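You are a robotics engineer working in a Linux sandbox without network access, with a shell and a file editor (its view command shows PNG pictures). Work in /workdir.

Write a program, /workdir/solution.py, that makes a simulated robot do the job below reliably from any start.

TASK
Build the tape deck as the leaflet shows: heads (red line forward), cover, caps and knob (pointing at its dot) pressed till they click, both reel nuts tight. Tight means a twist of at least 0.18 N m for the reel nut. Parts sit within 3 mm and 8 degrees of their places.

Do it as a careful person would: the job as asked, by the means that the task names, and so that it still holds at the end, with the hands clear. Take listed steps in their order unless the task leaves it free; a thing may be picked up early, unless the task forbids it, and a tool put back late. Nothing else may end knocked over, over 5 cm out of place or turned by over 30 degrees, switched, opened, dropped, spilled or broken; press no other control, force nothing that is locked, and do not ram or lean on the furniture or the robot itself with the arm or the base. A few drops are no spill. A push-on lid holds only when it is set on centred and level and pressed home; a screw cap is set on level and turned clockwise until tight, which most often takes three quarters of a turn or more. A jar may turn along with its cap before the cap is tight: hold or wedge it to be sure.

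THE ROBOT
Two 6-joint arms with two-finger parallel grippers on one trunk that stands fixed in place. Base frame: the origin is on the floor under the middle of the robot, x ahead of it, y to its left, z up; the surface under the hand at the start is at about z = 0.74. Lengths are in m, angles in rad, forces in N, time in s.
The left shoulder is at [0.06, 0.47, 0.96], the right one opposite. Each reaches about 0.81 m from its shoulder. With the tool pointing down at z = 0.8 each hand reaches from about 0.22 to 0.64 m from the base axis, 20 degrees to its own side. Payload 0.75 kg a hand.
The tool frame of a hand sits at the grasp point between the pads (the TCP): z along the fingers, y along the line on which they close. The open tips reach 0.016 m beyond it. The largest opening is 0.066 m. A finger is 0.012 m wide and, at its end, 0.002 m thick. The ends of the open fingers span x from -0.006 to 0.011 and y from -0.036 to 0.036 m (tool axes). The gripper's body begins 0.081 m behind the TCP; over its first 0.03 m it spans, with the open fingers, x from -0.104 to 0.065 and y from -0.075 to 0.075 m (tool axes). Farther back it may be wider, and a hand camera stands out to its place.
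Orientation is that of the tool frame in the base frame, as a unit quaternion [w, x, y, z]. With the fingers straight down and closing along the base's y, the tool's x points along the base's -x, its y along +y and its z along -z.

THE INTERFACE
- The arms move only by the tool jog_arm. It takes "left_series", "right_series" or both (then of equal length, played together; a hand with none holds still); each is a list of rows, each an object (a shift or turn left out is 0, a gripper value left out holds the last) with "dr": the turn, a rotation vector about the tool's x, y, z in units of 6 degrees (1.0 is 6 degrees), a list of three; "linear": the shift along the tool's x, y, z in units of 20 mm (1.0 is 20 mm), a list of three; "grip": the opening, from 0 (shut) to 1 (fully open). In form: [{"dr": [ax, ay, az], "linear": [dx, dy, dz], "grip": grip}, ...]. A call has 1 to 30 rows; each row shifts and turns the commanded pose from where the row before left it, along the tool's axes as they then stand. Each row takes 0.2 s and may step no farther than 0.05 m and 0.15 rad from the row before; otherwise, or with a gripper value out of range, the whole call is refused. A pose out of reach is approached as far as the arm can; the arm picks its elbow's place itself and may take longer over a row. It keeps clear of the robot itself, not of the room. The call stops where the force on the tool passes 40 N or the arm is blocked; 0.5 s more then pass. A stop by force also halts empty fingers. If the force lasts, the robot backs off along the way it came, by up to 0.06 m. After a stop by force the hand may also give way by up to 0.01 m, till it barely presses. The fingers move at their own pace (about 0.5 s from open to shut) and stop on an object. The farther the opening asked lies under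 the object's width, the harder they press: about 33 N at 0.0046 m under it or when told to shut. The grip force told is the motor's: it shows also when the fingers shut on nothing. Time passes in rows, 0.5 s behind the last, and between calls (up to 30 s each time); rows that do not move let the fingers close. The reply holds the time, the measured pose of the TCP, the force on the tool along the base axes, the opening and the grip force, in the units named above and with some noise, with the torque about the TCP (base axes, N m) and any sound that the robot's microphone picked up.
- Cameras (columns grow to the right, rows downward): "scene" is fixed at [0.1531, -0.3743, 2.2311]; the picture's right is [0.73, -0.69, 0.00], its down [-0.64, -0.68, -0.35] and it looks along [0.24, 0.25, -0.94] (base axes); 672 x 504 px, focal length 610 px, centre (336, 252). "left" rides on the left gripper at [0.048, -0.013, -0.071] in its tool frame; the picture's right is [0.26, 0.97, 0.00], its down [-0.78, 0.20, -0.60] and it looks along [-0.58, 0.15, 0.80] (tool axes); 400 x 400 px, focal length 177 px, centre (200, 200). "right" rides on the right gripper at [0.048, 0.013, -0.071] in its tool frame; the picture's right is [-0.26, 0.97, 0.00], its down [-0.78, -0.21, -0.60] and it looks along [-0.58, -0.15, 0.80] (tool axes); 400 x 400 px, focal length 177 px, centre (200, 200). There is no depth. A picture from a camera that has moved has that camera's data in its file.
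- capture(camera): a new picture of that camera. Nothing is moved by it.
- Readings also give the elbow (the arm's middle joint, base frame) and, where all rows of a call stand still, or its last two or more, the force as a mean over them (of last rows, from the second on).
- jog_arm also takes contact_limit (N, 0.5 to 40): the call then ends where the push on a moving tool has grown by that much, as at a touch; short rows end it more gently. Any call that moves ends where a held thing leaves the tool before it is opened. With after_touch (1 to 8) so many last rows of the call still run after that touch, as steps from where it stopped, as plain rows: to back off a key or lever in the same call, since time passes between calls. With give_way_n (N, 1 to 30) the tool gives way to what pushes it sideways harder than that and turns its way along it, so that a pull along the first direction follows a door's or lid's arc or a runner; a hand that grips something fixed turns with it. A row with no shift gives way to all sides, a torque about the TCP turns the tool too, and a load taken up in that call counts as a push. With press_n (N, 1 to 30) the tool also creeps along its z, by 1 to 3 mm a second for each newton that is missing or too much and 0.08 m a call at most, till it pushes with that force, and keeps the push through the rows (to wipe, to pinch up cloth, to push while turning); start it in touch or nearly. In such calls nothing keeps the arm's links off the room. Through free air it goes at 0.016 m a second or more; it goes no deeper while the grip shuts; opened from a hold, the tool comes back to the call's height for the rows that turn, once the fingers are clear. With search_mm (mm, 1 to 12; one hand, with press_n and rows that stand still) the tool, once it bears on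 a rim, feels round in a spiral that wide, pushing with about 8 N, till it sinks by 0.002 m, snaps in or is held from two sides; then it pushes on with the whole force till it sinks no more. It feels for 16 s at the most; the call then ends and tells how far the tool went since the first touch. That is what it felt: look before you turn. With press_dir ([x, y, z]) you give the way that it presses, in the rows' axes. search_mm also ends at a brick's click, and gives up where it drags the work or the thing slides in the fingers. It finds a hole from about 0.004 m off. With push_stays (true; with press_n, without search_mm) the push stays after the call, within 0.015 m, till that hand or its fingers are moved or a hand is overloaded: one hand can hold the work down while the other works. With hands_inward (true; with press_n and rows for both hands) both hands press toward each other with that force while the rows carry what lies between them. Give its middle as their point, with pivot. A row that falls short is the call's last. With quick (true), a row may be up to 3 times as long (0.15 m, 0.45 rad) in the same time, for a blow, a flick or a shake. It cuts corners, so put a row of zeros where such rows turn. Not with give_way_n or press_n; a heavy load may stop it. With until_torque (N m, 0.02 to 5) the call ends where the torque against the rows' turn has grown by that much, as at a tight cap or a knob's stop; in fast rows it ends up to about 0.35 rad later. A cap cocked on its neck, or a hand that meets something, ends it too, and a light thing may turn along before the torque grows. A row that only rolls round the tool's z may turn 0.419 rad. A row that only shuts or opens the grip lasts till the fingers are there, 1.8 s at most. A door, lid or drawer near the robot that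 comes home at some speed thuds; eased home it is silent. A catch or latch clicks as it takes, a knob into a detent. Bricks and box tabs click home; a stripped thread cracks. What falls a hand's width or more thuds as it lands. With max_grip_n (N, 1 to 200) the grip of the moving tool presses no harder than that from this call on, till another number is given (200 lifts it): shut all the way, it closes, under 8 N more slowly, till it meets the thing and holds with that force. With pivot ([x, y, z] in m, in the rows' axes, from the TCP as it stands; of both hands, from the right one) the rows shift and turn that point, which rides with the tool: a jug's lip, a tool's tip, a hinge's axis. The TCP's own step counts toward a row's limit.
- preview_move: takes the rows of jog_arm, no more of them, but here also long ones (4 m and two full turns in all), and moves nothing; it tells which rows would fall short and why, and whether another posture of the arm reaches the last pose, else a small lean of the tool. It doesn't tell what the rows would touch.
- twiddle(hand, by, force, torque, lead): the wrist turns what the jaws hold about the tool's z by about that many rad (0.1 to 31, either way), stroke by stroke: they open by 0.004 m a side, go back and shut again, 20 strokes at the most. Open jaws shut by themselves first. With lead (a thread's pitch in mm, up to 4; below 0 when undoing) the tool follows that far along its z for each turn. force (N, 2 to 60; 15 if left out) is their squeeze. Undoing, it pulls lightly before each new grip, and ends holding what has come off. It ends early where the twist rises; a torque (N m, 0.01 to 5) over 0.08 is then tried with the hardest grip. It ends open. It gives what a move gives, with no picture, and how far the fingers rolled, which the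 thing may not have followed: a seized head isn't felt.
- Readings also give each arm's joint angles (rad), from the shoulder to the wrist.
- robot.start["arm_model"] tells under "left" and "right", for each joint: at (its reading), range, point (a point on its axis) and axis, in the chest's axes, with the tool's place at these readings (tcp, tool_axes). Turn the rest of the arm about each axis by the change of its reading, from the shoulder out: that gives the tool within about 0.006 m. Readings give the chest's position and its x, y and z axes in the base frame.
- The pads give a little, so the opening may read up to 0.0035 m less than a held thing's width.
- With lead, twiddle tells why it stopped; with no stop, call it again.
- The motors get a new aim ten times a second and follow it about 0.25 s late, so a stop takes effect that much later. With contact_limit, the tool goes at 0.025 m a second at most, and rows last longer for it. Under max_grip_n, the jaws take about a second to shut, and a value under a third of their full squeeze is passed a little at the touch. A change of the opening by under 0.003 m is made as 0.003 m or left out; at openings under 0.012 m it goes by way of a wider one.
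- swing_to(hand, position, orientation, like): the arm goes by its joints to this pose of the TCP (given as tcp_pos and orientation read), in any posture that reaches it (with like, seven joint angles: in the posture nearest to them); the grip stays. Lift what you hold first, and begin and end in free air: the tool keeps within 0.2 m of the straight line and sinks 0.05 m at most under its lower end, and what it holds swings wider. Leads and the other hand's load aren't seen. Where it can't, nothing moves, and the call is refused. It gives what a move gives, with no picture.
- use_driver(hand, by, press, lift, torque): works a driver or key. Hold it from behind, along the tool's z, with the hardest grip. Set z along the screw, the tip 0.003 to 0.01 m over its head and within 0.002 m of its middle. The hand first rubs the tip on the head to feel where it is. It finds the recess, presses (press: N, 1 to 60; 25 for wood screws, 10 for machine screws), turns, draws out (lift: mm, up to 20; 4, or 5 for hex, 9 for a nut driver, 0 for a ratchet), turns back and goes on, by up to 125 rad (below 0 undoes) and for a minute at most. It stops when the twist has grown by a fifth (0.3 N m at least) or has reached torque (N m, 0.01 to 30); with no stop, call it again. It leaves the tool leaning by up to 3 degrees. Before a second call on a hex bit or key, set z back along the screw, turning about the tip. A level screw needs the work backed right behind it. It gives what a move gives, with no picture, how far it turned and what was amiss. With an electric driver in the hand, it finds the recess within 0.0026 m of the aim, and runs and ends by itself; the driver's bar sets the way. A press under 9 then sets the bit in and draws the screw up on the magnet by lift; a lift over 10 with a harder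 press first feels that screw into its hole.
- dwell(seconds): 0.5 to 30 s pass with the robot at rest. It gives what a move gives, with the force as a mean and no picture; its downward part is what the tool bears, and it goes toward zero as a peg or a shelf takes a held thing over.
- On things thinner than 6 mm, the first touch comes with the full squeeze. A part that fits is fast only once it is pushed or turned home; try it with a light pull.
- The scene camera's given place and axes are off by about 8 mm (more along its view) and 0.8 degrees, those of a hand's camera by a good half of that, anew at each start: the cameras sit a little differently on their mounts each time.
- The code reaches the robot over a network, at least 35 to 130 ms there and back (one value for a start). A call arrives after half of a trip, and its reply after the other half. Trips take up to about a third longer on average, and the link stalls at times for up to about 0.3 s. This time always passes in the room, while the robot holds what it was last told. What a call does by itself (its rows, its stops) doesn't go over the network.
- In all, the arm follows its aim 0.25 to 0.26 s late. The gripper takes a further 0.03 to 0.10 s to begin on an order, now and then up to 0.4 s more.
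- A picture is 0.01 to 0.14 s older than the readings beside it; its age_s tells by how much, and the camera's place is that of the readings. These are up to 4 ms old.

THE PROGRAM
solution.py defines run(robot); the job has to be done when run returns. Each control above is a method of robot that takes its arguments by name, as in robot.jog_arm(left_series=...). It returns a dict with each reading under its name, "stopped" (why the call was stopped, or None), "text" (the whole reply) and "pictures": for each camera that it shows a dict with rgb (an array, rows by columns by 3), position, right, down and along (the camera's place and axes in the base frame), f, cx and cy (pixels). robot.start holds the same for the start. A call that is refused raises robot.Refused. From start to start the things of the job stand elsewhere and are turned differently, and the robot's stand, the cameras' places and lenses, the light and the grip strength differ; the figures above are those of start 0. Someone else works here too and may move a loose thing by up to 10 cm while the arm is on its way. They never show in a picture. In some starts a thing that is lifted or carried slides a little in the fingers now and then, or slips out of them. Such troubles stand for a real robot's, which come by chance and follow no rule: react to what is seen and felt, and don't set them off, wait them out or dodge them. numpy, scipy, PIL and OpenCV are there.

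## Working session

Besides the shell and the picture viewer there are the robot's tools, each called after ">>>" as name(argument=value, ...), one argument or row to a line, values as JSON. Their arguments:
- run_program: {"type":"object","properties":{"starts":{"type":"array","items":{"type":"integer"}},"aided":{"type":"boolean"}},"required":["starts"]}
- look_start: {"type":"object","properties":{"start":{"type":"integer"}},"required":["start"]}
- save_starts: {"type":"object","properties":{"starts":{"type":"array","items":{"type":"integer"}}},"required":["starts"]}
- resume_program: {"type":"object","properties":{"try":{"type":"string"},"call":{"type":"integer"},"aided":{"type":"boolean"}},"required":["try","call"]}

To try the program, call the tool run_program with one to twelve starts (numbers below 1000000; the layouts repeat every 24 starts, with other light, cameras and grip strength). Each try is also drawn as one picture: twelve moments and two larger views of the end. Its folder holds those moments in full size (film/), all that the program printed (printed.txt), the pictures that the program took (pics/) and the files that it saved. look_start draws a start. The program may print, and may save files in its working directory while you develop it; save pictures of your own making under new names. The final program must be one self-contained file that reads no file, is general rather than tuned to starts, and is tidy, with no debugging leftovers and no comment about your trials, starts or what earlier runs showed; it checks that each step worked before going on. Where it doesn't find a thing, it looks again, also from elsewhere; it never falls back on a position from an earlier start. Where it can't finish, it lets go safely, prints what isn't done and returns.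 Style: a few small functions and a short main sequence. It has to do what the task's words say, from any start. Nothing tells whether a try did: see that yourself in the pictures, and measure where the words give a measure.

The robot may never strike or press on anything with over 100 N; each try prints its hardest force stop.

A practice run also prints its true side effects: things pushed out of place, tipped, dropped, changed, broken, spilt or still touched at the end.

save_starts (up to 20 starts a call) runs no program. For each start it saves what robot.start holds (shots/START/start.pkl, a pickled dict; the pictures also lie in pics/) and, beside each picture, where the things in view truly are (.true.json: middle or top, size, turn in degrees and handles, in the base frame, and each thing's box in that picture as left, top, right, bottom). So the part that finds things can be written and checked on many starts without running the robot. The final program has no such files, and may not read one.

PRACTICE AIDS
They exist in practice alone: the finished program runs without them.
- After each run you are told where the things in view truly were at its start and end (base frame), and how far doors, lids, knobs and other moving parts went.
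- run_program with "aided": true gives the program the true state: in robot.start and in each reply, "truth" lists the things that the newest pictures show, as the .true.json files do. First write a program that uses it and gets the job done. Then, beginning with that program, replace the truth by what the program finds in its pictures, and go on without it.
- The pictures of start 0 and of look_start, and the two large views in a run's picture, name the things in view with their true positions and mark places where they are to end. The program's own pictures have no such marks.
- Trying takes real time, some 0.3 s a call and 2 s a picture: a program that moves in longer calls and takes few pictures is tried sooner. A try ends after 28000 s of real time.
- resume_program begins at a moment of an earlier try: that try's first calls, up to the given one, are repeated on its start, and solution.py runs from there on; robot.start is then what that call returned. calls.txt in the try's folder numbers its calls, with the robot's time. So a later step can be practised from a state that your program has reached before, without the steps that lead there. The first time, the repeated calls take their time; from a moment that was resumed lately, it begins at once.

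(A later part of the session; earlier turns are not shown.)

```bash
cd /workdir && for s in 62 63 65 67; do echo == $s; sed -n '/===== 14/,$p' runs/022_start$s/dev.txt | grep -v "inspected\|turned\|identify\|at grasp\|lined up" | cut -c1-170 | head -70; done
```

```text
== 62
 214   500 ===== 14 reel table
 220   515 move left tool z [ 0.38  0.04 -0.92] x [0.92 0.09 0.38] way [0. 0. 1.] cost 1.0
 223   526 hover reel table score 1.17 moved [0.52 0.24 0.  ]
 230   538 gripped 48.599999999999994 of 49.3 miss in tool [ 1.53 -0.49 -0.15 -2.19  3.55 -2.01]
 232   540 gauge 1.01 was 0.57 shift [0.78 0.   1.71] turn [ 0.   -1.55  0.  ]  w 48.6
 232   540 next True [58. 80.  8.] up [0. 0. 1.] tool z [-0.19 -0.33 -0.92] cost 0.2
 235   549 gauge 0.98 was 0.42 shift [0.84 0.01 1.56] turn [ 0.   -0.11  0.  ]  w 48.6
 240   564 searched False [1.54 0.99 0.82] sank
 247   575 examined reel table [ 0.78 -0.43  0.21  0.    0.    0.  ] score 1.05
 247   575 ===== 15 reel table
 254   594 move right tool z [ 0.06  0.11 -0.99] x [0.48 0.87 0.13] way [0. 0. 1.] cost 0.2
 257   604 hover reel table score 1.03 moved [ 0.26 -0.13  0.  ]
 263   614 gripped 46.199999999999996 of 49.3 miss in tool [-0.54  0.   -0.04  0.62 -0.98 -1.59]
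 265   616 gauge 0.92 was 0.81 shift [ 0.12 -0.    0.5 ] turn [0.  0.1 0. ]  w 46.2
 265   616 next True [ 58. -80.   8.] up [0. 0. 1.] tool z [ 0.11 -0.07 -0.99] cost 0.1
 268   625 gauge 0.92 was 0.83 shift [0.06 0.01 0.26] turn [0.   1.11 0.  ]  w 46.2
 272   637 searched False [0.65 0.36 1.25] sank
 279   647 examined reel table [0.42 0.25 0.05 0.   0.   0.  ] score 0.98
 279   647 ===== 16 full reel
 286   665 move left tool z [ 0.04 -0.91 -0.42] x [ 1.    0.05 -0.  ] way [-0.04  0.91  0.42] cost 2.7
 289   677 hover full reel score 0.69 moved [-0.26  1.27  0.  ]
 296   687 gripped 16.1 of 18.8 miss in tool [ -1.17   2.07  -0.29 -19.76  -2.94  -2.66]
 297   689 next True [58.  80.  24.5] up [0. 0. 1.] tool z [-0.   -1.   -0.05] cost 0.6
 305   705 watched 0.56 off expected [3.39 3.72 5.21] off goal [ 2.7   3.72 34.26] up [ 0.01 -0.04  1.  ]
 314   722 watched 0.52 off expected [-0.98  0.04 -1.12] off goal [ 0.25 -0.07 14.07] up [-0.01 -0.04  1.  ]
 324   742 examined full reel [-0.11  0.47 -0.83  0.    0.    0.  ] score 0.51
 324   742 ===== 17 empty reel
 331   761 move right tool z [ 0.54  0.73 -0.42] x [-0.81  0.59 -0.  ] way [-0.54 -0.73  0.42] cost 1.5
 333   768 hover empty reel score 0.89 moved [-1.45 -0.04  0.  ]
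 339   776 gripped 11.9 of 18.8 miss in tool [-1.09  0.7   0.48 -4.99 -3.78  1.04]
 340   778 next True [ 58. -80.  22.] up [0. 0. 1.] tool z [ 0.    1.   -0.05] cost 0.0
 347   794 watched 0.85 off expected [ 1.79 -4.97 14.97] off goal [ 1.66 -5.51 45.39] up [ 0.04 -0.15  0.99]
 357   813 watched 0.95 off expected [-0.03 -0.4  -2.44] off goal [ 1.   -0.94 12.15] up [ 0.03 -0.14  0.99]
 366   831 examined empty reel [ 0.81 -0.37 -1.03  0.    0.    0.  ] score 0.92
 366   831 ===== 18 reel nut
 372   845 move right tool z [-0.31  0.52 -0.79] x [ 0.41 -0.68 -0.61] way [0. 0. 1.] cost 2.3
 374   850 hover reel nut score 0.89 moved [ 0.05 -0.55  0.  ]
 379   857 gripped 26.599999999999998 of 28.0 miss in tool [ 0.78 -0.43 -1.23  7.45  0.72  2.62]
 381   859 gauge 0.63 was 0.47 shift [-1.14 -0.    0.83] turn [0.   0.12 0.  ]  w 26.6
 381   859 next True [58. 80. 44.] up [0. 0. 1.] tool z [ 0.75  0.27 -0.61] cost 1.0
 383   864 gauge 0.87 was 0.80 shift [-0.24 -0.01  0.21] turn [0.  1.8 0. ]  w 26.6
 386   885 searched False [1.09 0.34 0.18] None
 394   903 examined reel nut [0.04 0.03 1.5  0.   0.   0.  ] score 1.28
 394   903 stroke left sweep 120 tool z [ 0.24  0.09 -0.97] cost 2.0
 491  1198 examined reel nut [ 0.33 -0.39 -5.41  0.    0.    0.  ] score 1.24
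 491  1198 stroke left sweep 120 tool z [ 0.24  0.09 -0.97] cost 2.0
 513  1234 examined reel nut [ 0.68 -1.2  -6.29  0.    0.    0.  ] score 1.26
 513  1234 ===== 19 reel nut
 521  1252 move right tool z [-0.04 -0.12 -0.99] x [-0.34 -0.93  0.13] way [0. 0. 1.] cost 0.2
 523  1256 hover reel nut score 1.27 moved [ 0.05 -0.42  0.  ]
 530  1267 gripped 26.599999999999998 of 28.0 miss in tool [ 1.28  0.75  1.01 -7.21  5.36  3.95]
 532  1269 gauge 0.67 was 0.60 shift [-0.42 -0.03  0.52] turn [ 0.   -1.72  0.  ]  w 26.6
 532  1269 next True [ 58. -80.  44.] up [0. 0. 1.] tool z [ 0.13 -0.   -0.99] cost 0.1
 534  1273 gauge 0.85 was 0.68 shift [-1.   -0.02  2.29] turn [ 0.   -0.24  0.  ]  w 26.6
 541  1302 searched False [ 0.71 -0.17  0.03] None
 548  1314 examined reel nut [ 0.25  0.29 -0.93  0.    0.    0.  ] score 1.41
 548  1314 stroke right sweep 120 tool z [-0.02  0.13 -0.99] cost 2.0
 647  1603 examined reel nut [-0.11  0.65 -7.97  0.    0.    0.  ] score 1.32
== 63
 307   724 ===== 14 reel table
 313   738 move left tool z [ 0.44 -0.23 -0.87] x [ 0.77 -0.4   0.5 ] way [0. 0. 1.] cost 1.7
 315   740 hover reel table score 1.11 moved [ 0.18 -0.02  0.  ]
 323   753 gripped 48.800000000000004 of 49.3 miss in tool [-1.17  0.91  1.45 -7.46 -3.46 -1.42]
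 324   755 PRINT The reel table: the part has slipped out of the fingers.
 324   755 TROUBLE the part has slipped out of the fingers
 331   768 move left tool z [ 0.46 -0.4  -0.79] x [ 0.6  -0.51  0.61] way [0. 0. 1.] cost 2.6
 333   771 hover reel table score 1.13 moved [0.35 0.12 0.  ]
 342   786 gripped 48.300000000000004 of 49.3 miss in tool [ 0.23 -1.21  0.49  1.81  1.51  0.5 ]
 344   788 gauge 0.95 was 0.87 shift [-0.54 -0.    0.61] turn [ 0.   -0.56  0.  ]  w 48.3
 344   788 next True [58. 80.  8.] up [0. 0. 1.] tool z [ 0.11 -0.6  -0.79] cost 0.5
 346   791 gauge 0.84 was 0.73 shift [-0.58 -0.02  0.69] turn [ 0.   -0.47  0.  ]  w 48.3
 353   808 searched False [ 0.6  -0.82  0.7 ] sank
 360   818 examined reel table [ 0.88 -0.92 -0.28  0.    0.    0.  ] score 1.03
 360   818 ===== 15 reel table
 367   838 move right tool z [-0.08 -0.1  -0.99] x [-0.65 -0.75  0.13] way [0. 0. 1.] cost 0.2
 369   846 hover reel table score 1.29 moved [-0.02 -0.23  0.  ]
 375   855 gripped 48.800000000000004 of 49.3 miss in tool [ 1.23  0.67  1.05 -4.44  3.91  3.52]
 377   857 gauge 0.94 was 0.92 shift [-0.04  0.    0.31] turn [ 0.   -0.15  0.  ]  w 48.8
 377   857 next True [ 58.  -80.   10.5] up [0. 0. 1.] tool z [ 0.12 -0.04 -0.99] cost 0.7
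 379   863 gauge 0.95 was 0.93 shift [-0.07  0.02  0.34] turn [ 0.   -0.21  0.  ]  w 48.3
 382   878 searched False [ 1.   -0.34  0.95] sank
 389   889 examined reel table [ 0.53 -0.08  0.03  0.    0.    0.  ] score 1.10
 389   889 ===== 16 full reel
 396   905 move left tool z [ 0.17 -0.89 -0.42] x [ 0.98  0.18 -0.  ] way [-0.17  0.89  0.42] cost 1.8
 398   910 hover full reel score 0.64 moved [0.46 0.53 0.  ]
 407   925 gripped 13.100000000000001 of 18.8 miss in tool [  1.36   3.14  -0.88 -12.18   4.34  -3.31]
 408   926 next True [58. 80. 22.] up [0. 0. 1.] tool z [-0.   -1.   -0.05] cost 0.4
 419   947 watched 0.57 off expected [1.44 4.5  6.17] off goal [ 0.64  5.01 37.37] up [-0.02  0.    1.  ]
 430   970 watched 0.53 off expected [-0.79 -0.92 -0.21] off goal [ 0.1  -3.35 21.22] up [-0.02  0.01  1.  ]
 439   986 watched 0.53 off expected [-0.9  -0.98 -0.35] off goal [-1.01 -0.72 29.69] up [-0.02 -0.    1.  ]
 447  1002 watched 0.50 off expected [ 0.64  0.3  -0.41] off goal [-0.08 -0.45 14.42] up [-0.02 -0.    1.  ]
 457  1023 examined full reel [ 1.59 -0.35 -0.38  0.    0.    0.  ] score 0.45
 457  1023 ===== 17 empty reel
 464  1038 move right tool z [ 0.5   0.75 -0.42] x [ 0.83 -0.56 -0.  ] way [-0.5  -0.75  0.42] cost 1.7
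 466  1043 hover empty reel score 0.75 moved [ 0.08 -1.43  0.  ]
 473  1054 gripped 11.5 of 18.8 miss in tool [ 0.43  0.55  0.63 -4.62  4.25 -1.61]
 474  1056 next True [ 58. -80.  22.] up [0. 0. 1.] tool z [ 0.    1.   -0.05] cost 0.2
 485  1077 watched 0.85 off expected [ 1.69 -6.85 15.44] off goal [ 1.75 -6.92 45.57] up [-0.   -0.18  0.98]
 495  1095 watched 0.87 off expected [-0.74  0.   -0.52] off goal [ 1.27 -1.68 11.3 ] up [-0.   -0.19  0.98]
 505  1117 examined empty reel [ 0.62 -0.88  0.64  0.    0.    0.  ] score 0.92
 505  1117 ===== 18 reel nut
 511  1129 move right tool z [-0.51 -0.32 -0.79] x [-0.67 -0.42  0.61] way [0. 0. 1.] cost 1.3
 513  1134 hover reel nut score 1.12 moved [-0.08 -0.04  0.  ]
 520  1145 gripped 26.200000000000003 of 28.0 miss in tool [ 0.52 -0.34 -0.17 -1.03  1.78 -1.69]
 522  1146 gauge 0.80 was 0.67 shift [-0.68  0.02  0.16] turn [0.   0.47 0.  ]  w 26.2
 522  1146 next True [58. 80. 44.] up [0. 0. 1.] tool z [ 0.53  0.3  -0.79] cost 0.5
 524  1153 gauge 0.67 was 0.66 shift [-0.01  0.    0.2 ] turn [0.   0.88 0.  ]  w 26.2
 527  1174 searched False [ 0.71 -0.71  0.87] None
 535  1191 examined reel nut [ 0.65 -0.02 -0.44  0.    0.    0.  ] score 1.23
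 535  1191 stroke left sweep 110 tool z [ 0.6   0.11 -0.79] cost 3.1
 639  1501 examined reel nut [ 0.83 -0.74 -6.07  0.    0.    0.  ] score 1.12
 639  1501 ===== 19 reel nut
 647  1522 move right tool z [ 0.07  0.11 -0.99] x [0.52 0.84 0.13] way [0. 0. 1.] cost 0.2
 649  1528 hover reel nut score 1.21 moved [0.15 0.41 0.  ]
 654  1536 gripped 25.8 of 28.0 miss in tool [-0.29 -0.9   0.22  2.78  0.71  4.28]
 656  1537 gauge 0.76 was 0.64 shift [ 0.03 -0.06  0.83] turn [ 0.   -2.66  0.  ]  w 25.8
 656  1537 next True [ 58. -80.  44.] up [0. 0. 1.] tool z [ 0.13 -0.   -0.99] cost 0.1
 657  1540 PRINT The reel nut: the part has slipped out of the fingers.
 657  1540 TROUBLE the part has slipped out of the fingers
 670  1566 seek reel nut 3 [ -61 -566  -65] 1.36
 682  1595 move right tool z [-0.22  0.14 -0.97] x [-0.82  0.51  0.26] way [0. 0. 1.] cost 0.9
 684  1602 hover reel nut score 1.22 moved [-0.18  0.16  0.  ]
 693  1618 gripped 26.0 of 28.0 miss in tool [ 0.88  1.7   1.3  -2.36  3.7   1.19]
 695  1620 gauge 0.79 was 0.63 shift [0.05 0.03 0.82] turn [ 0.   -0.58  0.  ]  w 26.0
 695  1620 next True [ 58. -80.  44.] up [0. 0. 1.] tool z [ 0.24 -0.09 -0.97] cost 0.1
 697  1626 gauge 0.78 was 0.73 shift [-0.09 -0.02  0.25] turn [0.   1.43 0.  ]  w 25.5
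 702  1652 searched False [ 0.89 -0.63 -0.02] None
 709  1663 examined reel nut [-0.43 -0.94 -0.86  0.    0.    0.  ] score 1.42
 709  1663 stroke right sweep 120 tool z [-0.04  0.25 -0.97] cost 2.0
== 65
 195   460 ===== 14 reel table
 201   476 move left tool z [ 0.19 -0.33 -0.92] x [ 0.47 -0.8   0.38] way [0. 0. 1.] cost 0.8
 203   478 hover reel table score 1.16 moved [ 0.61 -0.39  0.  ]
 209   488 gripped 47.4 of 49.3 miss in tool [-1.14 -1.23  0.63  0.58 -2.96 -2.57]
 211   490 gauge 0.94 was 0.90 shift [-0.05 -0.04  0.38] turn [0.  1.7 0. ]  w 47.4
 211   490 next True [58. 80.  8.] up [0. 0. 1.] tool z [ 0.19 -0.33 -0.92] cost 0.2
 213   493 gauge 0.91 was 0.79 shift [-0.43 -0.03  1.17] turn [ 0.   -0.21  0.  ]  w 47.4
 218   520 searched False [-0.51  1.2   0.7 ] None
 226   538 examined reel table [ 0.75 -0.29  0.65  0.    0.    0.  ] score 1.05
 226   538 ===== 15 reel table
 234   557 move right tool z [-0.01 -0.13 -0.99] x [-0.07 -0.99  0.13] way [0. 0. 1.] cost 0.2
 236   561 hover reel table score 1.27 moved [-0.34 -0.91  0.  ]
 243   572 gripped 45.1 of 49.3 miss in tool [ 1.39  0.18  0.22 -6.24 -1.4   2.1 ]
 245   574 gauge 0.93 was 0.74 shift [-0.48  0.02 -0.36] turn [ 0.   -0.86  0.  ]  w 45.1
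 245   574 next True [ 58. -80.   8.] up [0. 0. 1.] tool z [ 0.13 -0.02 -0.99] cost 0.1
 247   578 gauge 0.94 was 0.61 shift [-0.59  0.02 -0.47] turn [0.   0.06 0.  ]  w 45.1
 254   593 searched False [ 0.95 -0.13  0.11] sank
 261   605 examined reel table [ 0.32 -0.29  0.39  0.    0.    0.  ] score 1.12
 261   605 ===== 16 full reel
 268   621 move left tool z [ 0.15 -0.89 -0.42] x [ 0.99  0.17 -0.  ] way [-0.15  0.89  0.42] cost 2.7
 270   626 hover full reel score 0.57 moved [0.17 1.53 0.  ]
 277   636 gripped 12.9 of 18.8 miss in tool [ 2.14  5.39 -1.14 -9.12  6.94  9.57]
 278   638 next True [58.  80.  24.5] up [0. 0. 1.] tool z [ 0.17 -0.98 -0.05] cost 0.6
 286   653 watched 0.60 off expected [1.17 4.25 5.57] off goal [ 0.39  3.93 35.86] up [ 0.01 -0.03  1.  ]
 295   672 watched 0.51 off expected [-0.02 -0.23 -2.31] off goal [ 0.88  0.02 11.78] up [ 0.01 -0.03  1.  ]
 305   690 examined full reel [-0.14  0.25 -0.64  0.    0.    0.  ] score 0.44
 305   690 ===== 17 empty reel
 312   706 move right tool z [ 0.39  0.82 -0.42] x [-0.9   0.43 -0.  ] way [-0.39 -0.82  0.42] cost 2.7
 314   712 hover empty reel score 0.83 moved [-1.29 -0.4   0.  ]
 323   726 gripped 14.1 of 18.8 miss in tool [ -4.37   8.09  -2.05 -12.26 -12.71 -12.26]
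 324   728 next True [ 58.  -80.   24.5] up [0. 0. 1.] tool z [ 0.26  0.96 -0.05] cost 0.6
 335   751 watched 0.92 off expected [ 0.5  -3.58  2.97] off goal [ 0.4  -3.32 33.73] up [0.03 0.04 1.  ]
 343   765 watched 0.91 off expected [-0.67  0.47  0.53] off goal [-0.22 -0.03 20.11] up [0.01 0.02 1.  ]
 350   775 watched 0.97 off expected [-0.28 -0.48 -0.21] off goal [ 0.05 -0.31 29.28] up [-0.01  0.07  1.  ]
 360   793 watched 0.95 off expected [-1.54  1.65  0.22] off goal [-0.71  2.47 19.75] up [-0.03  0.06  1.  ]
 367   803 watched 0.92 off expected [0.02 1.4  0.38] off goal [-0.01  0.94 29.81] up [0.03 0.06 1.  ]
 375   817 watched 0.93 off expected [-0.56  0.78 -0.18] off goal [ 0.95 -0.71 12.84] up [0.01 0.07 1.  ]
 385   840 examined empty reel [ 0.45 -0.58 -0.16  0.    0.    0.  ] score 0.87
 385   840 ===== 18 reel nut
 391   851 move right tool z [ 0.17  0.58 -0.79] x [0.22 0.76 0.61] way [0. 0. 1.] cost 1.3
 393   859 hover reel nut score 1.18 moved [ 0.23 -0.01  0.  ]
 399   868 gripped 27.0 of 28.0 miss in tool [-0.35  2.85 -0.83 -9.99 -2.74  2.54]
 401   870 gauge 0.82 was 0.69 shift [ 0.41 -0.02  0.24] turn [0.   0.17 0.  ]  w 27.0
 401   870 next True [58. 80. 44.] up [0. 0. 1.] tool z [ 0.53  0.3  -0.79] cost 0.5
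 404   880 gauge 0.76 was 0.63 shift [0.36 0.02 0.53] turn [ 0.   -1.12  0.  ]  w 27.0
 411   908 searched False [ 0.9   0.14 -0.39] None
 419   926 examined reel nut [0.41 0.33 2.01 0.   0.   0.  ] score 1.21
 419   926 stroke left sweep 110 tool z [ 0.6   0.11 -0.79] cost 3.1
 528  1234 examined reel nut [ 0.26 -0.38 -4.66  0.    0.    0.  ] score 1.24
 528  1234 stroke left sweep 110 tool z [ 0.6   0.11 -0.79] cost 3.1
 550  1270 examined reel nut [ 0.17  0.17 -5.38  0.    0.    0.  ] score 1.18
 550  1270 stroke left sweep 110 tool z [ 0.6   0.11 -0.79] cost 3.1
 573  1307 examined reel nut [ 0.39 -0.15 -5.01  0.    0.    0.  ] score 1.24
 573  1307 stroke left sweep 110 tool z [ 0.6   0.11 -0.79] cost 3.1
 591  1333 PRINT The reel nut: it does not go home.
 591  1333 TROUBLE it does not go home
 598  1347 move left tool z [ 0.23 -0.45 -0.87] x [ 0.39 -0.77  0.5 ] way [0. 0. 1.] cost 1.4
 600  1350 hover reel nut score 1.11 moved [0.53 0.17 0.  ]
 606  1359 gripped 25.9 of 28.0 miss in tool [-0.59  0.56 -0.77 -7.65 -3.42 -0.37]
 608  1361 gauge 0.69 was 0.63 shift [-0.45 -0.    0.88] turn [0.   0.36 0.  ]  w 25.5
 608  1361 next True [58. 80. 44.] up [0. 0. 1.] tool z [ 0.17 -0.47 -0.87] cost 0.3
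 611  1364 gauge 0.74 was 0.55 shift [0.42 0.   1.3 ] turn [0.   0.72 0.  ]  w 25.9
 618  1389 searched False [-4.81 -2.9  -1.24] sank
 625  1400 examined reel nut [ -6.31   1.26 -14.46   0.     0.     0.  ] score 0.20
 625  1400 PRINT The reel nut: it is not at its place.
 625  1400 TROUBLE it is not at its place
 631  1411 move left tool z [ 0.48 -0.13 -0.87] x [ 0.84 -0.22  0.5 ] way [0. 0. 1.] cost 2.3
 634  1423 hover reel nut score 1.13 moved [0.4  0.46 0.  ]
 644  1438 gripped 25.5 of 28.0 miss in tool [ 1.04  0.5   0.19 -5.31  5.33  2.96]
 646  1440 gauge 0.58 was 0.44 shift [ 0.4  -0.01  0.81] turn [ 0.   -0.43  0.  ]  w 25.9
== 67
 282   638 ===== 14 reel table
 289   655 move right tool z [ 0.21 -0.15 -0.97] x [ 0.8  -0.55  0.26] way [0. 0. 1.] cost 0.5
 292   666 hover reel table score 1.20 moved [ 0.12 -0.08  0.  ]
 301   681 gripped 46.0 of 49.3 miss in tool [-0.09 -0.79  1.65 -1.81 -0.39  3.8 ]
 303   682 gauge 0.92 was 0.66 shift [0.52 0.03 0.68] turn [0.  0.3 0. ]  w 46.0
 303   682 next True [58.  80.  10.5] up [0. 0. 1.] tool z [ 0.17 -0.2  -0.97] cost 0.8
 305   686 gauge 0.93 was 0.52 shift [0.44 0.01 1.44] turn [0.   0.29 0.  ]  w 46.0
 312   702 searched False [ 0.23  0.67 29.31] sank
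 313   705 pressed False [ 0.24  0.69 29.3 ]
 320   716 examined reel table [-0.36 -0.17 -0.45  0.    0.    0.  ] score 1.12
 320   716 ===== 15 reel table
 327   731 PRINT The reel table: no way to grasp the reel table.
 327   731 TROUBLE no way to grasp the reel table
 333   744 PRINT The reel table: no way to grasp the reel table.
 333   744 TROUBLE no way to grasp the reel table
 339   757 PRINT The reel table: no way to grasp the reel table.
 339   757 TROUBLE no way to grasp the reel table
 345   770 PRINT The reel table: no way to grasp the reel table.
 345   770 TROUBLE no way to grasp the reel table
 351   783 PRINT The reel table: no way to grasp the reel table.
 351   783 TROUBLE no way to grasp the reel table
 351   783 FAILED the reel table cannot be fitted
 351   783 ===== 16 full reel
 357   798 move left tool z [ 0.8  -0.42 -0.42] x [ 0.46  0.89 -0.  ] way [-0.8   0.42  0.42] cost 3.4
 359   804 hover full reel score 0.55 moved [-2.86  1.93  0.  ]
 368   818 gripped 12.4 of 18.8 miss in tool [  2.12   4.95  -0.45 -11.16   4.96  -5.6 ]
 369   820 next True [58. 80. 27.] up [0. 0. 1.] tool z [ 0.42 -0.91 -0.05] cost 2.0
 381   848 watched 0.59 off expected [-3.7   3.35  6.91] off goal [-4.06  3.23 35.58] up [ 0.02 -0.01  1.  ]
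 391   872 watched 0.49 off expected [ 0.16 -0.24  0.  ] off goal [ 0.29  0.42 14.05] up [0.02 0.   1.  ]
 400   896 examined full reel [ 0.45 -0.42  0.19  0.    0.    0.  ] score 0.55
 400   896 ===== 17 empty reel
 406   908 move right tool z [ 0.48  0.77 -0.42] x [ 0.85 -0.53 -0.  ] way [-0.48 -0.77  0.42] cost 3.0
 408   912 hover empty reel score 0.64 moved [-2.44 -2.88  0.  ]
 417   927 gripped 14.4 of 18.8 miss in tool [ 4.66 -2.91 -2.13 15.55 15.05 -0.51]
 418   928 next True [ 58. -80.  27.] up [0. 0. 1.] tool z [ 0.42  0.91 -0.05] cost 1.6
 432   965 watched 0.72 off expected [-0.62  0.21  1.12] off goal [-0.72 -0.11 30.77] up [0.01 0.04 1.  ]
 440   979 watched 0.73 off expected [ 0.85 -0.71 -0.98] off goal [ 2.66 -3.1  13.65] up [-0.    0.06  1.  ]
 449   993 watched 0.72 off expected [ 0.42 -0.58 -0.87] off goal [ 0.26  0.06 29.18] up [0.   0.06 1.  ]
 458  1009 watched 0.71 off expected [ 1.68 -0.88 -1.77] off goal [ 2.06 -1.24 15.44] up [-0.02  0.06  1.  ]
 467  1022 watched 0.74 off expected [ 1.47 -0.93 -1.53] off goal [ 1.12 -1.28 28.56] up [0.   0.07 1.  ]
 475  1037 watched 0.72 off expected [-2.87  2.85  0.49] off goal [-2.26  3.29 17.84] up [-0.02  0.07  1.  ]
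 482  1047 watched 0.73 off expected [-1.94  1.38 -0.76] off goal [-2.46  1.45 29.45] up [0.03 0.09 1.  ]
 491  1063 watched 0.73 off expected [ 0.23  0.35 -0.64] off goal [ 0.94 -0.4  15.88] up [-0.02  0.08  1.  ]
 501  1083 examined empty reel [-2.87  2.65 -5.99  0.    0.    0.  ] score -0.02
 501  1083 PRINT The empty reel: it is not at its place.
 501  1083 TROUBLE it is not at its place
 507  1096 PRINT The empty reel: no way to grasp the empty reel.
 507  1096 TROUBLE no way to grasp the empty reel
 513  1109 PRINT The empty reel: no way to grasp the empty reel.
 513  1109 TROUBLE no way to grasp the empty reel
 519  1122 PRINT The empty reel: no way to grasp the empty reel.
 519  1122 TROUBLE no way to grasp the empty reel
 525  1136 PRINT The empty reel: no way to grasp the empty reel.
 525  1136 TROUBLE no way to grasp the empty reel
 525  1136 FAILED the empty reel cannot be fitted
 525  1136 ===== 18 reel nut
 531  1149 move right tool z [-0.09 -0.09 -0.99] x [-0.71 -0.69  0.13] way [0. 0. 1.] cost 0.2
 533  1153 hover reel nut score 1.23 moved [-0.43 -0.06  0.  ]
 542  1167 gripped 25.3 of 28.0 miss in tool [-1.75 -0.53  0.59  0.69 -1.92 -0.02]
 544  1168 gauge 0.76 was 0.56 shift [-1.25 -0.02  1.77] turn [ 0.  -2.4  0. ]  w 25.3
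 544  1168 next True [58. 80. 44.] up [0. 0. 1.] tool z [ 0.12 -0.04 -0.99] cost 0.1
 546  1173 gauge 0.69 was 0.52 shift [-1.15 -0.03  1.04] turn [ 0.   -3.38  0.  ]  w 25.3
 553  1201 searched False [ 0.99 -0.85 -0.16] None
 560  1212 examined reel nut [-2.12  1.76 -0.16  0.    0.    0.  ] score 1.25
 560  1212 stroke right sweep 120 tool z [ 0.    0.13 -0.99] cost 1.9
 664  1507 examined reel nut [-1.6   0.82 -6.18  0.    0.    0.  ] score 1.23
 664  1507 ===== 19 reel nut
 670  1519 move right tool z [ 0.06 -0.11 -0.99] x [ 0.49 -0.86  0.13] way [0. 0. 1.] cost 0.2
 672  1524 hover reel nut score 1.22 moved [-0.18 -0.32  0.  ]
 679  1535 gripped 26.3 of 28.0 miss in tool [-0.13 -0.03  1.79 -3.61 -2.12  0.3 ]
```

```bash
cd /workdir && cat dev/o.py; ls runs/022_start67 runs/022_start67/film
```

```text
import os,glob,json,pickle,time,sys,copy
from PIL import Image
for _f in sorted(glob.glob('/workdir/src/*.py')): exec(compile(open(_f).read(),_f,'exec'))
np.set_printoptions(precision=3, suppress=True, linewidth=220)
def say(*a): print(*a)
class FakeRobot:
    def __init__(s,n): s.start=pickle.load(open(f'/workdir/shots/{n%24}/start.pkl','rb'))
def loadrun(run,start=None,own=False):
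    d=glob.glob(f'/workdir/runs/{run:03d}_start{"*" if start is None else start}')[0] if isinstance(run,int) else run
    D=pickle.load(open(d+'/dump.pkl','rb')); n=int(d.split('start')[-1].split('_')[0]); arms={}
    for k,v in D['arms'].items():
        a=arms[k]=Arm(FakeRobot(n),k); a.cal,a.doubt,a.nominal_mount=v['cal'],v['doubt'],v['nominal_mount']
    pics=[]
    for i,p in enumerate(D['pics']):
        a=arms[p['arm']]; a.q,a.width=p['q'],p['width']; c=a.cal
        if own: a.cal=p['cal']
        P=Picture(a,dict(rgb=p['rgb'],f=p['f'],cx=200,cy=200)); P.tag=p['tag']; P.index=i; P.cal0=p['cal']; pics.append(P); a.cal=c
    return arms,pics,D
def truth(n): return json.load(open(glob.glob(f'/workdir/shots/{n%24}/pics/*scene*.true.json')[0]))['things']
def montage(ims, cols, name='/tmp/m.png'):
    h = max(i.shape[0] for i in ims); w = max(i.shape[1] for i in ims)
    W = np.zeros((h * ((len(ims) + cols - 1) // cols), w * cols, 3), np.uint8)
    for k, i in enumerate(ims): W[k // cols * h:k // cols * h + i.shape[0], k % cols * w:k % cols * w + i.shape[1]] = i
    Image.fromarray(W).save(name)
def overlay(p,pts=(),k=1,text='',centre=None,rad=None,size=200,gamma=1):
    if centre is None: A=np.array([[k,0,(k-1)/2],[0,k,(k-1)/2.]]); n=int(400*k)
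    else:
        Y=place(p.view,np.array(centre)); u=p.pixels(Y); k=size/2/(rad/norm(Y)*p.focal*(norm(Y)/Y[2])**1.5); n=size; A=np.array([[k,0,n/2-k*u[0]],[0,k,n/2-k*u[1]]])
    im=cv2.warpAffine(255*(p.rgb/255)**gamma,A,(n,n),flags=cv2.INTER_CUBIC).clip(0,255).astype(np.uint8)
    for X,c in zip(pts,[(255,0,255),(0,255,255),(0,255,0),(255,255,0)]*20):
        X=np.asarray(X)
        if not len(X): continue
        uv=X if X.shape[-1]==2 else p.project(X)
        for u in np.clip(uv@A[:,:2].T+A[:,2],-99,3000): cv2.circle(im,np.int32(u*16),11,c,-1,cv2.LINE_AA,4)
    cv2.putText(im,str(text),(3,13),0,.45,(255,255,0),1); return im

_loadrun=loadrun
def loadrun(run,start=None,own=False):
    arms,pics,D=_loadrun(run,start,own)
    for p,d in zip(pics,D['pics']): p.truth=d.get('truth')
    for a in arms.values(): a.white=D['arms'][a.name].get('white') if D['arms'][a.name].get('white') is not None else plate_colour([p for p in pics if p.arm is a][:8]) if any(p.arm is a for p in pics) else None
    return arms,pics,D

NAME={'roller spacer':'spacer','roller cap':'cap','head cover':'cover'}
def seen_edges(shape,M,p):
    E=shape.edges; eye=place(inv(M),p.camera[:3,3]); f=lambda n:((eye-E[:,:3])*n).sum(1)>0
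    a,b=f(E[:,6:9]),f(E[:,9:12]); return place(M,E[(a^b)|(a&b&(E[:,12]>0)),:3])
def marks(shape,M,p):
    o=[np.zeros((0,3))]; eye=place(inv(M),p.camera[:3,3])
    for k,S in shape.spots.items():
        if k in('red','steel') and k!=shape.paint: o.append(place(M,S[(S[:,6]>0)&(((eye-S[:,:3])*S[:,3:6]).sum(1)>0),:3]))
    if 'green' in shape.spots and shape.paint!='green': o.append(place(M,[[0,0,-.018]]))
    return np.concatenate(o)
def show(shape,M,p,text='',size=160,gamma=.8):
    return overlay(p,[seen_edges(shape,M,p),marks(shape,M,p)],text=text,centre=M[:3,3],rad=shape.size.max()*.6+.012,size=size,gamma=gamma)

def ortho(pics,z=TABLE,cell=.002,xr=(-.28,.42),yr=(-.62,.68)):
    x,y=np.meshgrid(np.arange(xr[1],xr[0],-cell),np.arange(yr[1],yr[0],-cell),indexing='ij'); P=np.stack([x,y,0*x+z],-1); A=0;W=1e-12
    for p in pics:
        uv=p.project(P); d=p.camera[:3,3]-P; w=sample(p.free,uv)*(d[...,2]/norm(d,axis=-1))**30*(place(p.view,P)[...,2]>.02)
        A=A+sample(p.rgb,uv)*w[...,None]; W=W+w
    return np.uint8(np.clip(A/W[...,None],0,255))

def runfolder(run,start): return glob.glob(f'/workdir/runs/{run:03d}_start{start}*')[0]
def metas(run,start):
    f=open(runfolder(run,start)+'/meta.pkl','rb'); o=[]
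    while True:
        try: o.append(pickle.load(f))
        except Exception: return o
class Run:
    def __init__(s,run,start):
        s.dir=runfolder(run,start); s.meta=metas(run,start); s.pics={m['n']:m for m in s.meta if m.get('pic')}; s.files=dict(zip(s.pics,sorted(glob.glob(s.dir+'/pics/*.png'),key=lambda f:int(os.path.basename(f).split('_')[0]))[-len(s.pics):])); s.robot=FakeRobot(start); s.arms={k:Arm(s.robot,k) for k in('left','right')}
    def pic(s,n):
        m=s.pics[n]; a=copy.copy(s.arms[m['arm']]); a.cal,a.nominal_mount,a.q,a.width,a.white=m['cal'],m['mount'],m['q'],m['width'],m['white']
        P=Picture(a,dict(rgb=np.array(Image.open(s.files[n]).convert('RGB')),f=m['f'],cx=200,cy=200)); P.n=n; P.by=m['by']; P.truth=m['truth']; return P
    def by(s,word): return [n for n,m in s.pics.items() if word in m['by']]

def note(**k): pass
def stock(d,name='stock.pkl'):
    D=pickle.load(open(getattr(d,'dir',d)+'/'+name,'rb')); o=[]
    for d in D['parts']: p=Part(d['kind'],d['pose'],d['score']); p.__dict__.update(d); o.append(p)
    return o
def bench_of(start,names=('inspected.pkl','stock.pkl')):
    for name in names:
        fs=sorted(glob.glob(f'/workdir/runs/*_start{start}/{name}'))
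        if fs: break
    b=Bench(FakeRobot(start)); D=pickle.load(open(fs[-1],'rb'))
    for a,d in zip(b.arms,D['arms']): a.__dict__.update({k:v for k,v in d.items() if k in('cal','doubt','nominal_mount','white')})
    b.parts=stock(os.path.dirname(fs[-1]),name); return b
runs/022_start67:
after14.pkl
after15.pkl
after16.pkl
after17.pkl
after18.pkl
after19.pkl
calls.txt
dev.txt
film
film.png
inspected.pkl
jog.txt
meta.pkl
pics
printed.txt
solution.py
stock.pkl

runs/022_start67/film:
00_0s.png
01_56s.png
02_97s.png
03_169s.png
04_281s.png
05_443s.png
06_621s.png
07_851s.png
08_1053s.png
09_1297s.png
10_1519s.png
11_1862s.png
```

```bash
cd /workdir && for s in 68 71; do echo == $s; sed -n '/===== 14/,$p' runs/022_start$s/dev.txt | grep -v "inspected\|turned\|identify\|at grasp\|lined up" | cut -c1-150 | head -48; done; sed -n '/ 406 /,$p' runs/022_start61/dev.txt | head -20 | cut -c1-150
```

```text
== 68
 261   594 ===== 14 reel table
 267   607 PRINT The reel table: no way to grasp the reel table.
 267   607 TROUBLE no way to grasp the reel table
 273   622 PRINT The reel table: no way to grasp the reel table.
 273   622 TROUBLE no way to grasp the reel table
 279   637 PRINT The reel table: no way to grasp the reel table.
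 279   637 TROUBLE no way to grasp the reel table
 285   652 PRINT The reel table: no way to grasp the reel table.
 285   652 TROUBLE no way to grasp the reel table
 291   667 PRINT The reel table: no way to grasp the reel table.
 291   667 TROUBLE no way to grasp the reel table
 291   667 FAILED the reel table cannot be fitted
 291   667 ===== 15 reel table
 298   687 move right tool z [ 0.21 -0.15 -0.97] x [ 0.8  -0.55  0.26] way [0. 0. 1.] cost 0.5
 301   699 hover reel table score 1.18 moved [ 0.5  -0.59  0.  ]
 308   711 gripped 48.800000000000004 of 49.3 miss in tool [-0.04  0.75  1.58 -2.95 -6.05  3.49]
 310   713 gauge 0.95 was 0.78 shift [-0.39  0.04  1.51] turn [ 0.   -0.54  0.  ]  w 48.8
 310   713 next True [ 58.  -80.   10.5] up [0. 0. 1.] tool z [ 0.13 -0.22 -0.97] cost 0.8
 312   717 gauge 0.90 was 0.65 shift [-0.46  0.01  1.9 ] turn [ 0.   -0.54  0.  ]  w 48.8
 315   725 searched False [ 0.79  0.46 30.21] sank
 316   728 pressed False [ 0.86  0.48 30.16]
 323   738 examined reel table [0.29 0.17 0.15 0.   0.   0.  ] score 1.15
 323   738 ===== 16 full reel
 330   754 move left tool z [ 0.83 -0.26 -0.48] x [ 0.3   0.95 -0.  ] way [-0.83  0.26  0.48] cost 3.7
 332   762 hover full reel score 0.56 moved [-3.35  0.01  0.  ]
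 337   770 gripped 14.8 of 20.4 miss in tool [-1.85  3.04 -0.18 -6.31 -1.53 -0.72]
 338   772 next True [58. 80. 27.] up [0. 0. 1.] tool z [ 0.42 -0.91 -0.05] cost 2.1
 350   801 watched 0.59 off expected [-2.22  5.25  7.78] off goal [-2.8   4.65 38.75] up [-0.02  0.02  1.  ]
 360   820 watched 0.54 off expected [-0.17  0.55 -3.61] off goal [ 0.45  0.08 13.93] up [ 0.02 -0.04  1.  ]
 369   838 PRINT The full reel: the left arm does not get where it should.
 369   838 TROUBLE the left arm does not get where it should
 373   845 PRINT The full reel: the left arm does not get where it should.
 373   845 TROUBLE the left arm does not get where it should
 377   853 PRINT The full reel: the left arm does not get where it should.
 377   853 TROUBLE the left arm does not get where it should
 381   860 PRINT The full reel: the left arm does not get where it should.
 381   860 TROUBLE the left arm does not get where it should
 395   890 seek full reel 3 [-69 322 -56] 0.24
 412   929 seek full reel 4
 453  1017 seek full reel 18 [44 97  6] 0.39
 465  1042 PRINT The full reel: no way to grasp the full reel.
 465  1042 TROUBLE no way to grasp the full reel
 465  1042 FAILED the full reel cannot be fitted
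 465  1042 ===== 17 empty reel
 471  1056 move right tool z [ 0.53  0.73 -0.42] x [-0.81  0.59 -0.  ] way [-0.53 -0.73  0.42] cost 2.7
 473  1060 hover empty reel score 0.82 moved [-0.25 -0.09  0.  ]
 479  1070 gripped 12.200000000000001 of 18.8 miss in tool [-0.03  0.25 -0.96 -1.53 -8.05  2.25]
 480  1072 next True [ 58.  -80.   24.5] up [0. 0. 1.] tool z [ 0.26  0.96 -0.05] cost 1.0
== 71
 198   442 ===== 14 reel table
 204   459 move left tool z [ 0.61 -0.35 -0.71] x [ 0.61 -0.35  0.71] way [0. 0. 1.] cost 2.4
 206   463 hover reel table score 1.11 moved [-0.36 -0.32  0.  ]
 213   474 gripped 48.9 of 49.3 miss in tool [2.1  0.49 0.49 0.07 3.67 0.66]
 215   476 gauge 1.01 was 0.46 shift [-3.41 -0.01  3.65] turn [ 0.   -4.02  0.  ] SLID w 48.9
 215   476 next True [58. 80.  8.] up [0. 0. 1.] tool z [ 0.38 -0.65 -0.66] cost 0.9
 217   480 gauge 0.97 was 0.93 shift [-0.41 -0.01  0.51] turn [ 0.   -0.02  0.  ]  w 48.9
 224   498 searched False [ 0.54 -1.51  0.97] sank
 232   516 examined reel table [ 0.83 -0.43 -0.75  0.    0.    0.  ] score 1.12
 232   516 ===== 15 reel table
 238   532 move right tool z [ 0.22 -0.14 -0.97] x [ 0.81 -0.53  0.26] way [0. 0. 1.] cost 0.3
 240   535 hover reel table score 1.16 moved [-0.41 -0.2   0.  ]
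 249   550 gripped 45.6 of 49.3 miss in tool [ 1.65  0.63 -0.68 -0.59  4.18 -1.53]
 251   552 gauge 0.88 was 0.79 shift [ 0.22  0.02 -1.1 ] turn [ 0.   -0.63  0.  ]  w 45.6
 251   552 next True [ 58. -80.   8.] up [0. 0. 1.] tool z [ 0.24 -0.09 -0.97] cost 0.1
 253   556 gauge 0.90 was 0.82 shift [ 0.34  0.05 -0.61] turn [ 0.   -0.35  0.  ]  w 45.6
 256   568 searched False [0.9  0.42 0.45] sank
 263   579 examined reel table [0.77 0.01 0.12 0.   0.   0.  ] score 1.09
 263   579 ===== 16 full reel
 271   597 move left tool z [ 0.57 -0.7  -0.42] x [ 0.77  0.63 -0.  ] way [-0.57  0.7   0.42] cost 2.7
 273   601 hover full reel score 0.47 moved [-2.79  1.22  0.  ]
 279   610 gripped 13.0 of 18.8 miss in tool [ 0.9   2.81  0.87 -7.01  0.71  1.52]
 280   612 next True [58.  80.  24.5] up [0. 0. 1.] tool z [ 0.26 -0.96 -0.05] cost 0.9
 291   632 watched 0.62 off expected [-0.23  6.34 10.95] off goal [ 0.08  5.12 40.03] up [-0.01  0.05  1.  ]
 301   650 watched 0.52 off expected [ 0.62  1.02 -3.04] off goal [ 0.43  0.18 11.22] up [-0.02  0.02  1.  ]
 310   670 PRINT The full reel: the left arm does not get where it should.
 310   670 TROUBLE the left arm does not get where it should
 314   676 PRINT The full reel: the left arm does not get where it should.
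 314   676 TROUBLE the left arm does not get where it should
 318   683 PRINT The full reel: the left arm does not get where it should.
 318   683 TROUBLE the left arm does not get where it should
 322   691 PRINT The full reel: the left arm does not get where it should.
 322   691 TROUBLE the left arm does not get where it should
 326   699 PRINT The full reel: the left arm does not get where it should.
 326   699 TROUBLE the left arm does not get where it should
 326   699 FAILED the full reel cannot be fitted
 326   699 ===== 17 empty reel
 330   707 PRINT The empty reel: the left arm does not get where it should.
 330   707 TROUBLE the left arm does not get where it should
 334   713 PRINT The empty reel: the left arm does not get where it should.
 334   713 TROUBLE the left arm does not get where it should
 338   722 PRINT The empty reel: the left arm does not get where it should.
 338   722 TROUBLE the left arm does not get where it should
 342   730 PRINT The empty reel: the left arm does not get where it should.
 342   730 TROUBLE the left arm does not get where it should
 346   738 PRINT The empty reel: the left arm does not get where it should.
 346   738 TROUBLE the left arm does not get where it should
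 346   738 FAILED the empty reel cannot be fitted
 406   873 watched 0.65 off expected [ 0.93 -0.63 -1.39] off goal [ 2.66 -2.39 12.31] up [-0.04 -0.08  1.  ]
 409   878 lined up True [ 0.09  0.17 30.86]
 413   884 watched 0.61 off expected [0.55 0.53 0.24] off goal [ 0.64  0.7  31.1 ] up [-0.03 -0.1   1.  ]
 415   888 lined up True [ 0.51 -0.66 24.15]
 421   899 watched 0.66 off expected [ 3.3  -2.6  -2.32] off goal [ 1.55 -1.9  12.31] up [-0.03 -0.05  1.  ]
 433   929 examined empty reel [-2.17 -2.01 -4.93  0.    0.    0.  ] score 0.05
 433   929 PRINT The empty reel: it is not at its place.
 433   929 TROUBLE it is not at its place
 441   949 identify empty reel 0.02 []
 441   949 inspected empty reel [ 58. -80.  22.] -> empty reel [ 42.97 -87.35  22.05] up [0. 0. 1.] score 0.02
 447   959 seek empty reel 3 [194  33 -32] 0.32
 453   974 identify empty reel 0.76 []
 453   974 inspected empty reel [194.75  33.74 -32.5 ] -> empty reel [194.62  34.51 -43.01] up [ 0.17 -0.33  0.93] score 0.76
 459   982 identify empty reel 0.87 []
 459   982 inspected empty reel [194.62  34.51 -43.01] -> empty reel [194.53  34.87 -42.86] up [ 0.39 -0.04  0.92] score 0.87
 459   982 PRINT The empty reel: no way to grasp the empty reel.
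 459   982 TROUBLE no way to grasp the empty reel
 465   991 identify empty reel 0.88 []
 465   991 inspected empty reel [194.53  34.87 -42.86] -> empty reel [194.99  34.64 -43.55] up [0.38 0.07 0.92] score 0.88
 465   991 PRINT The empty reel: no way to grasp the empty reel.
```

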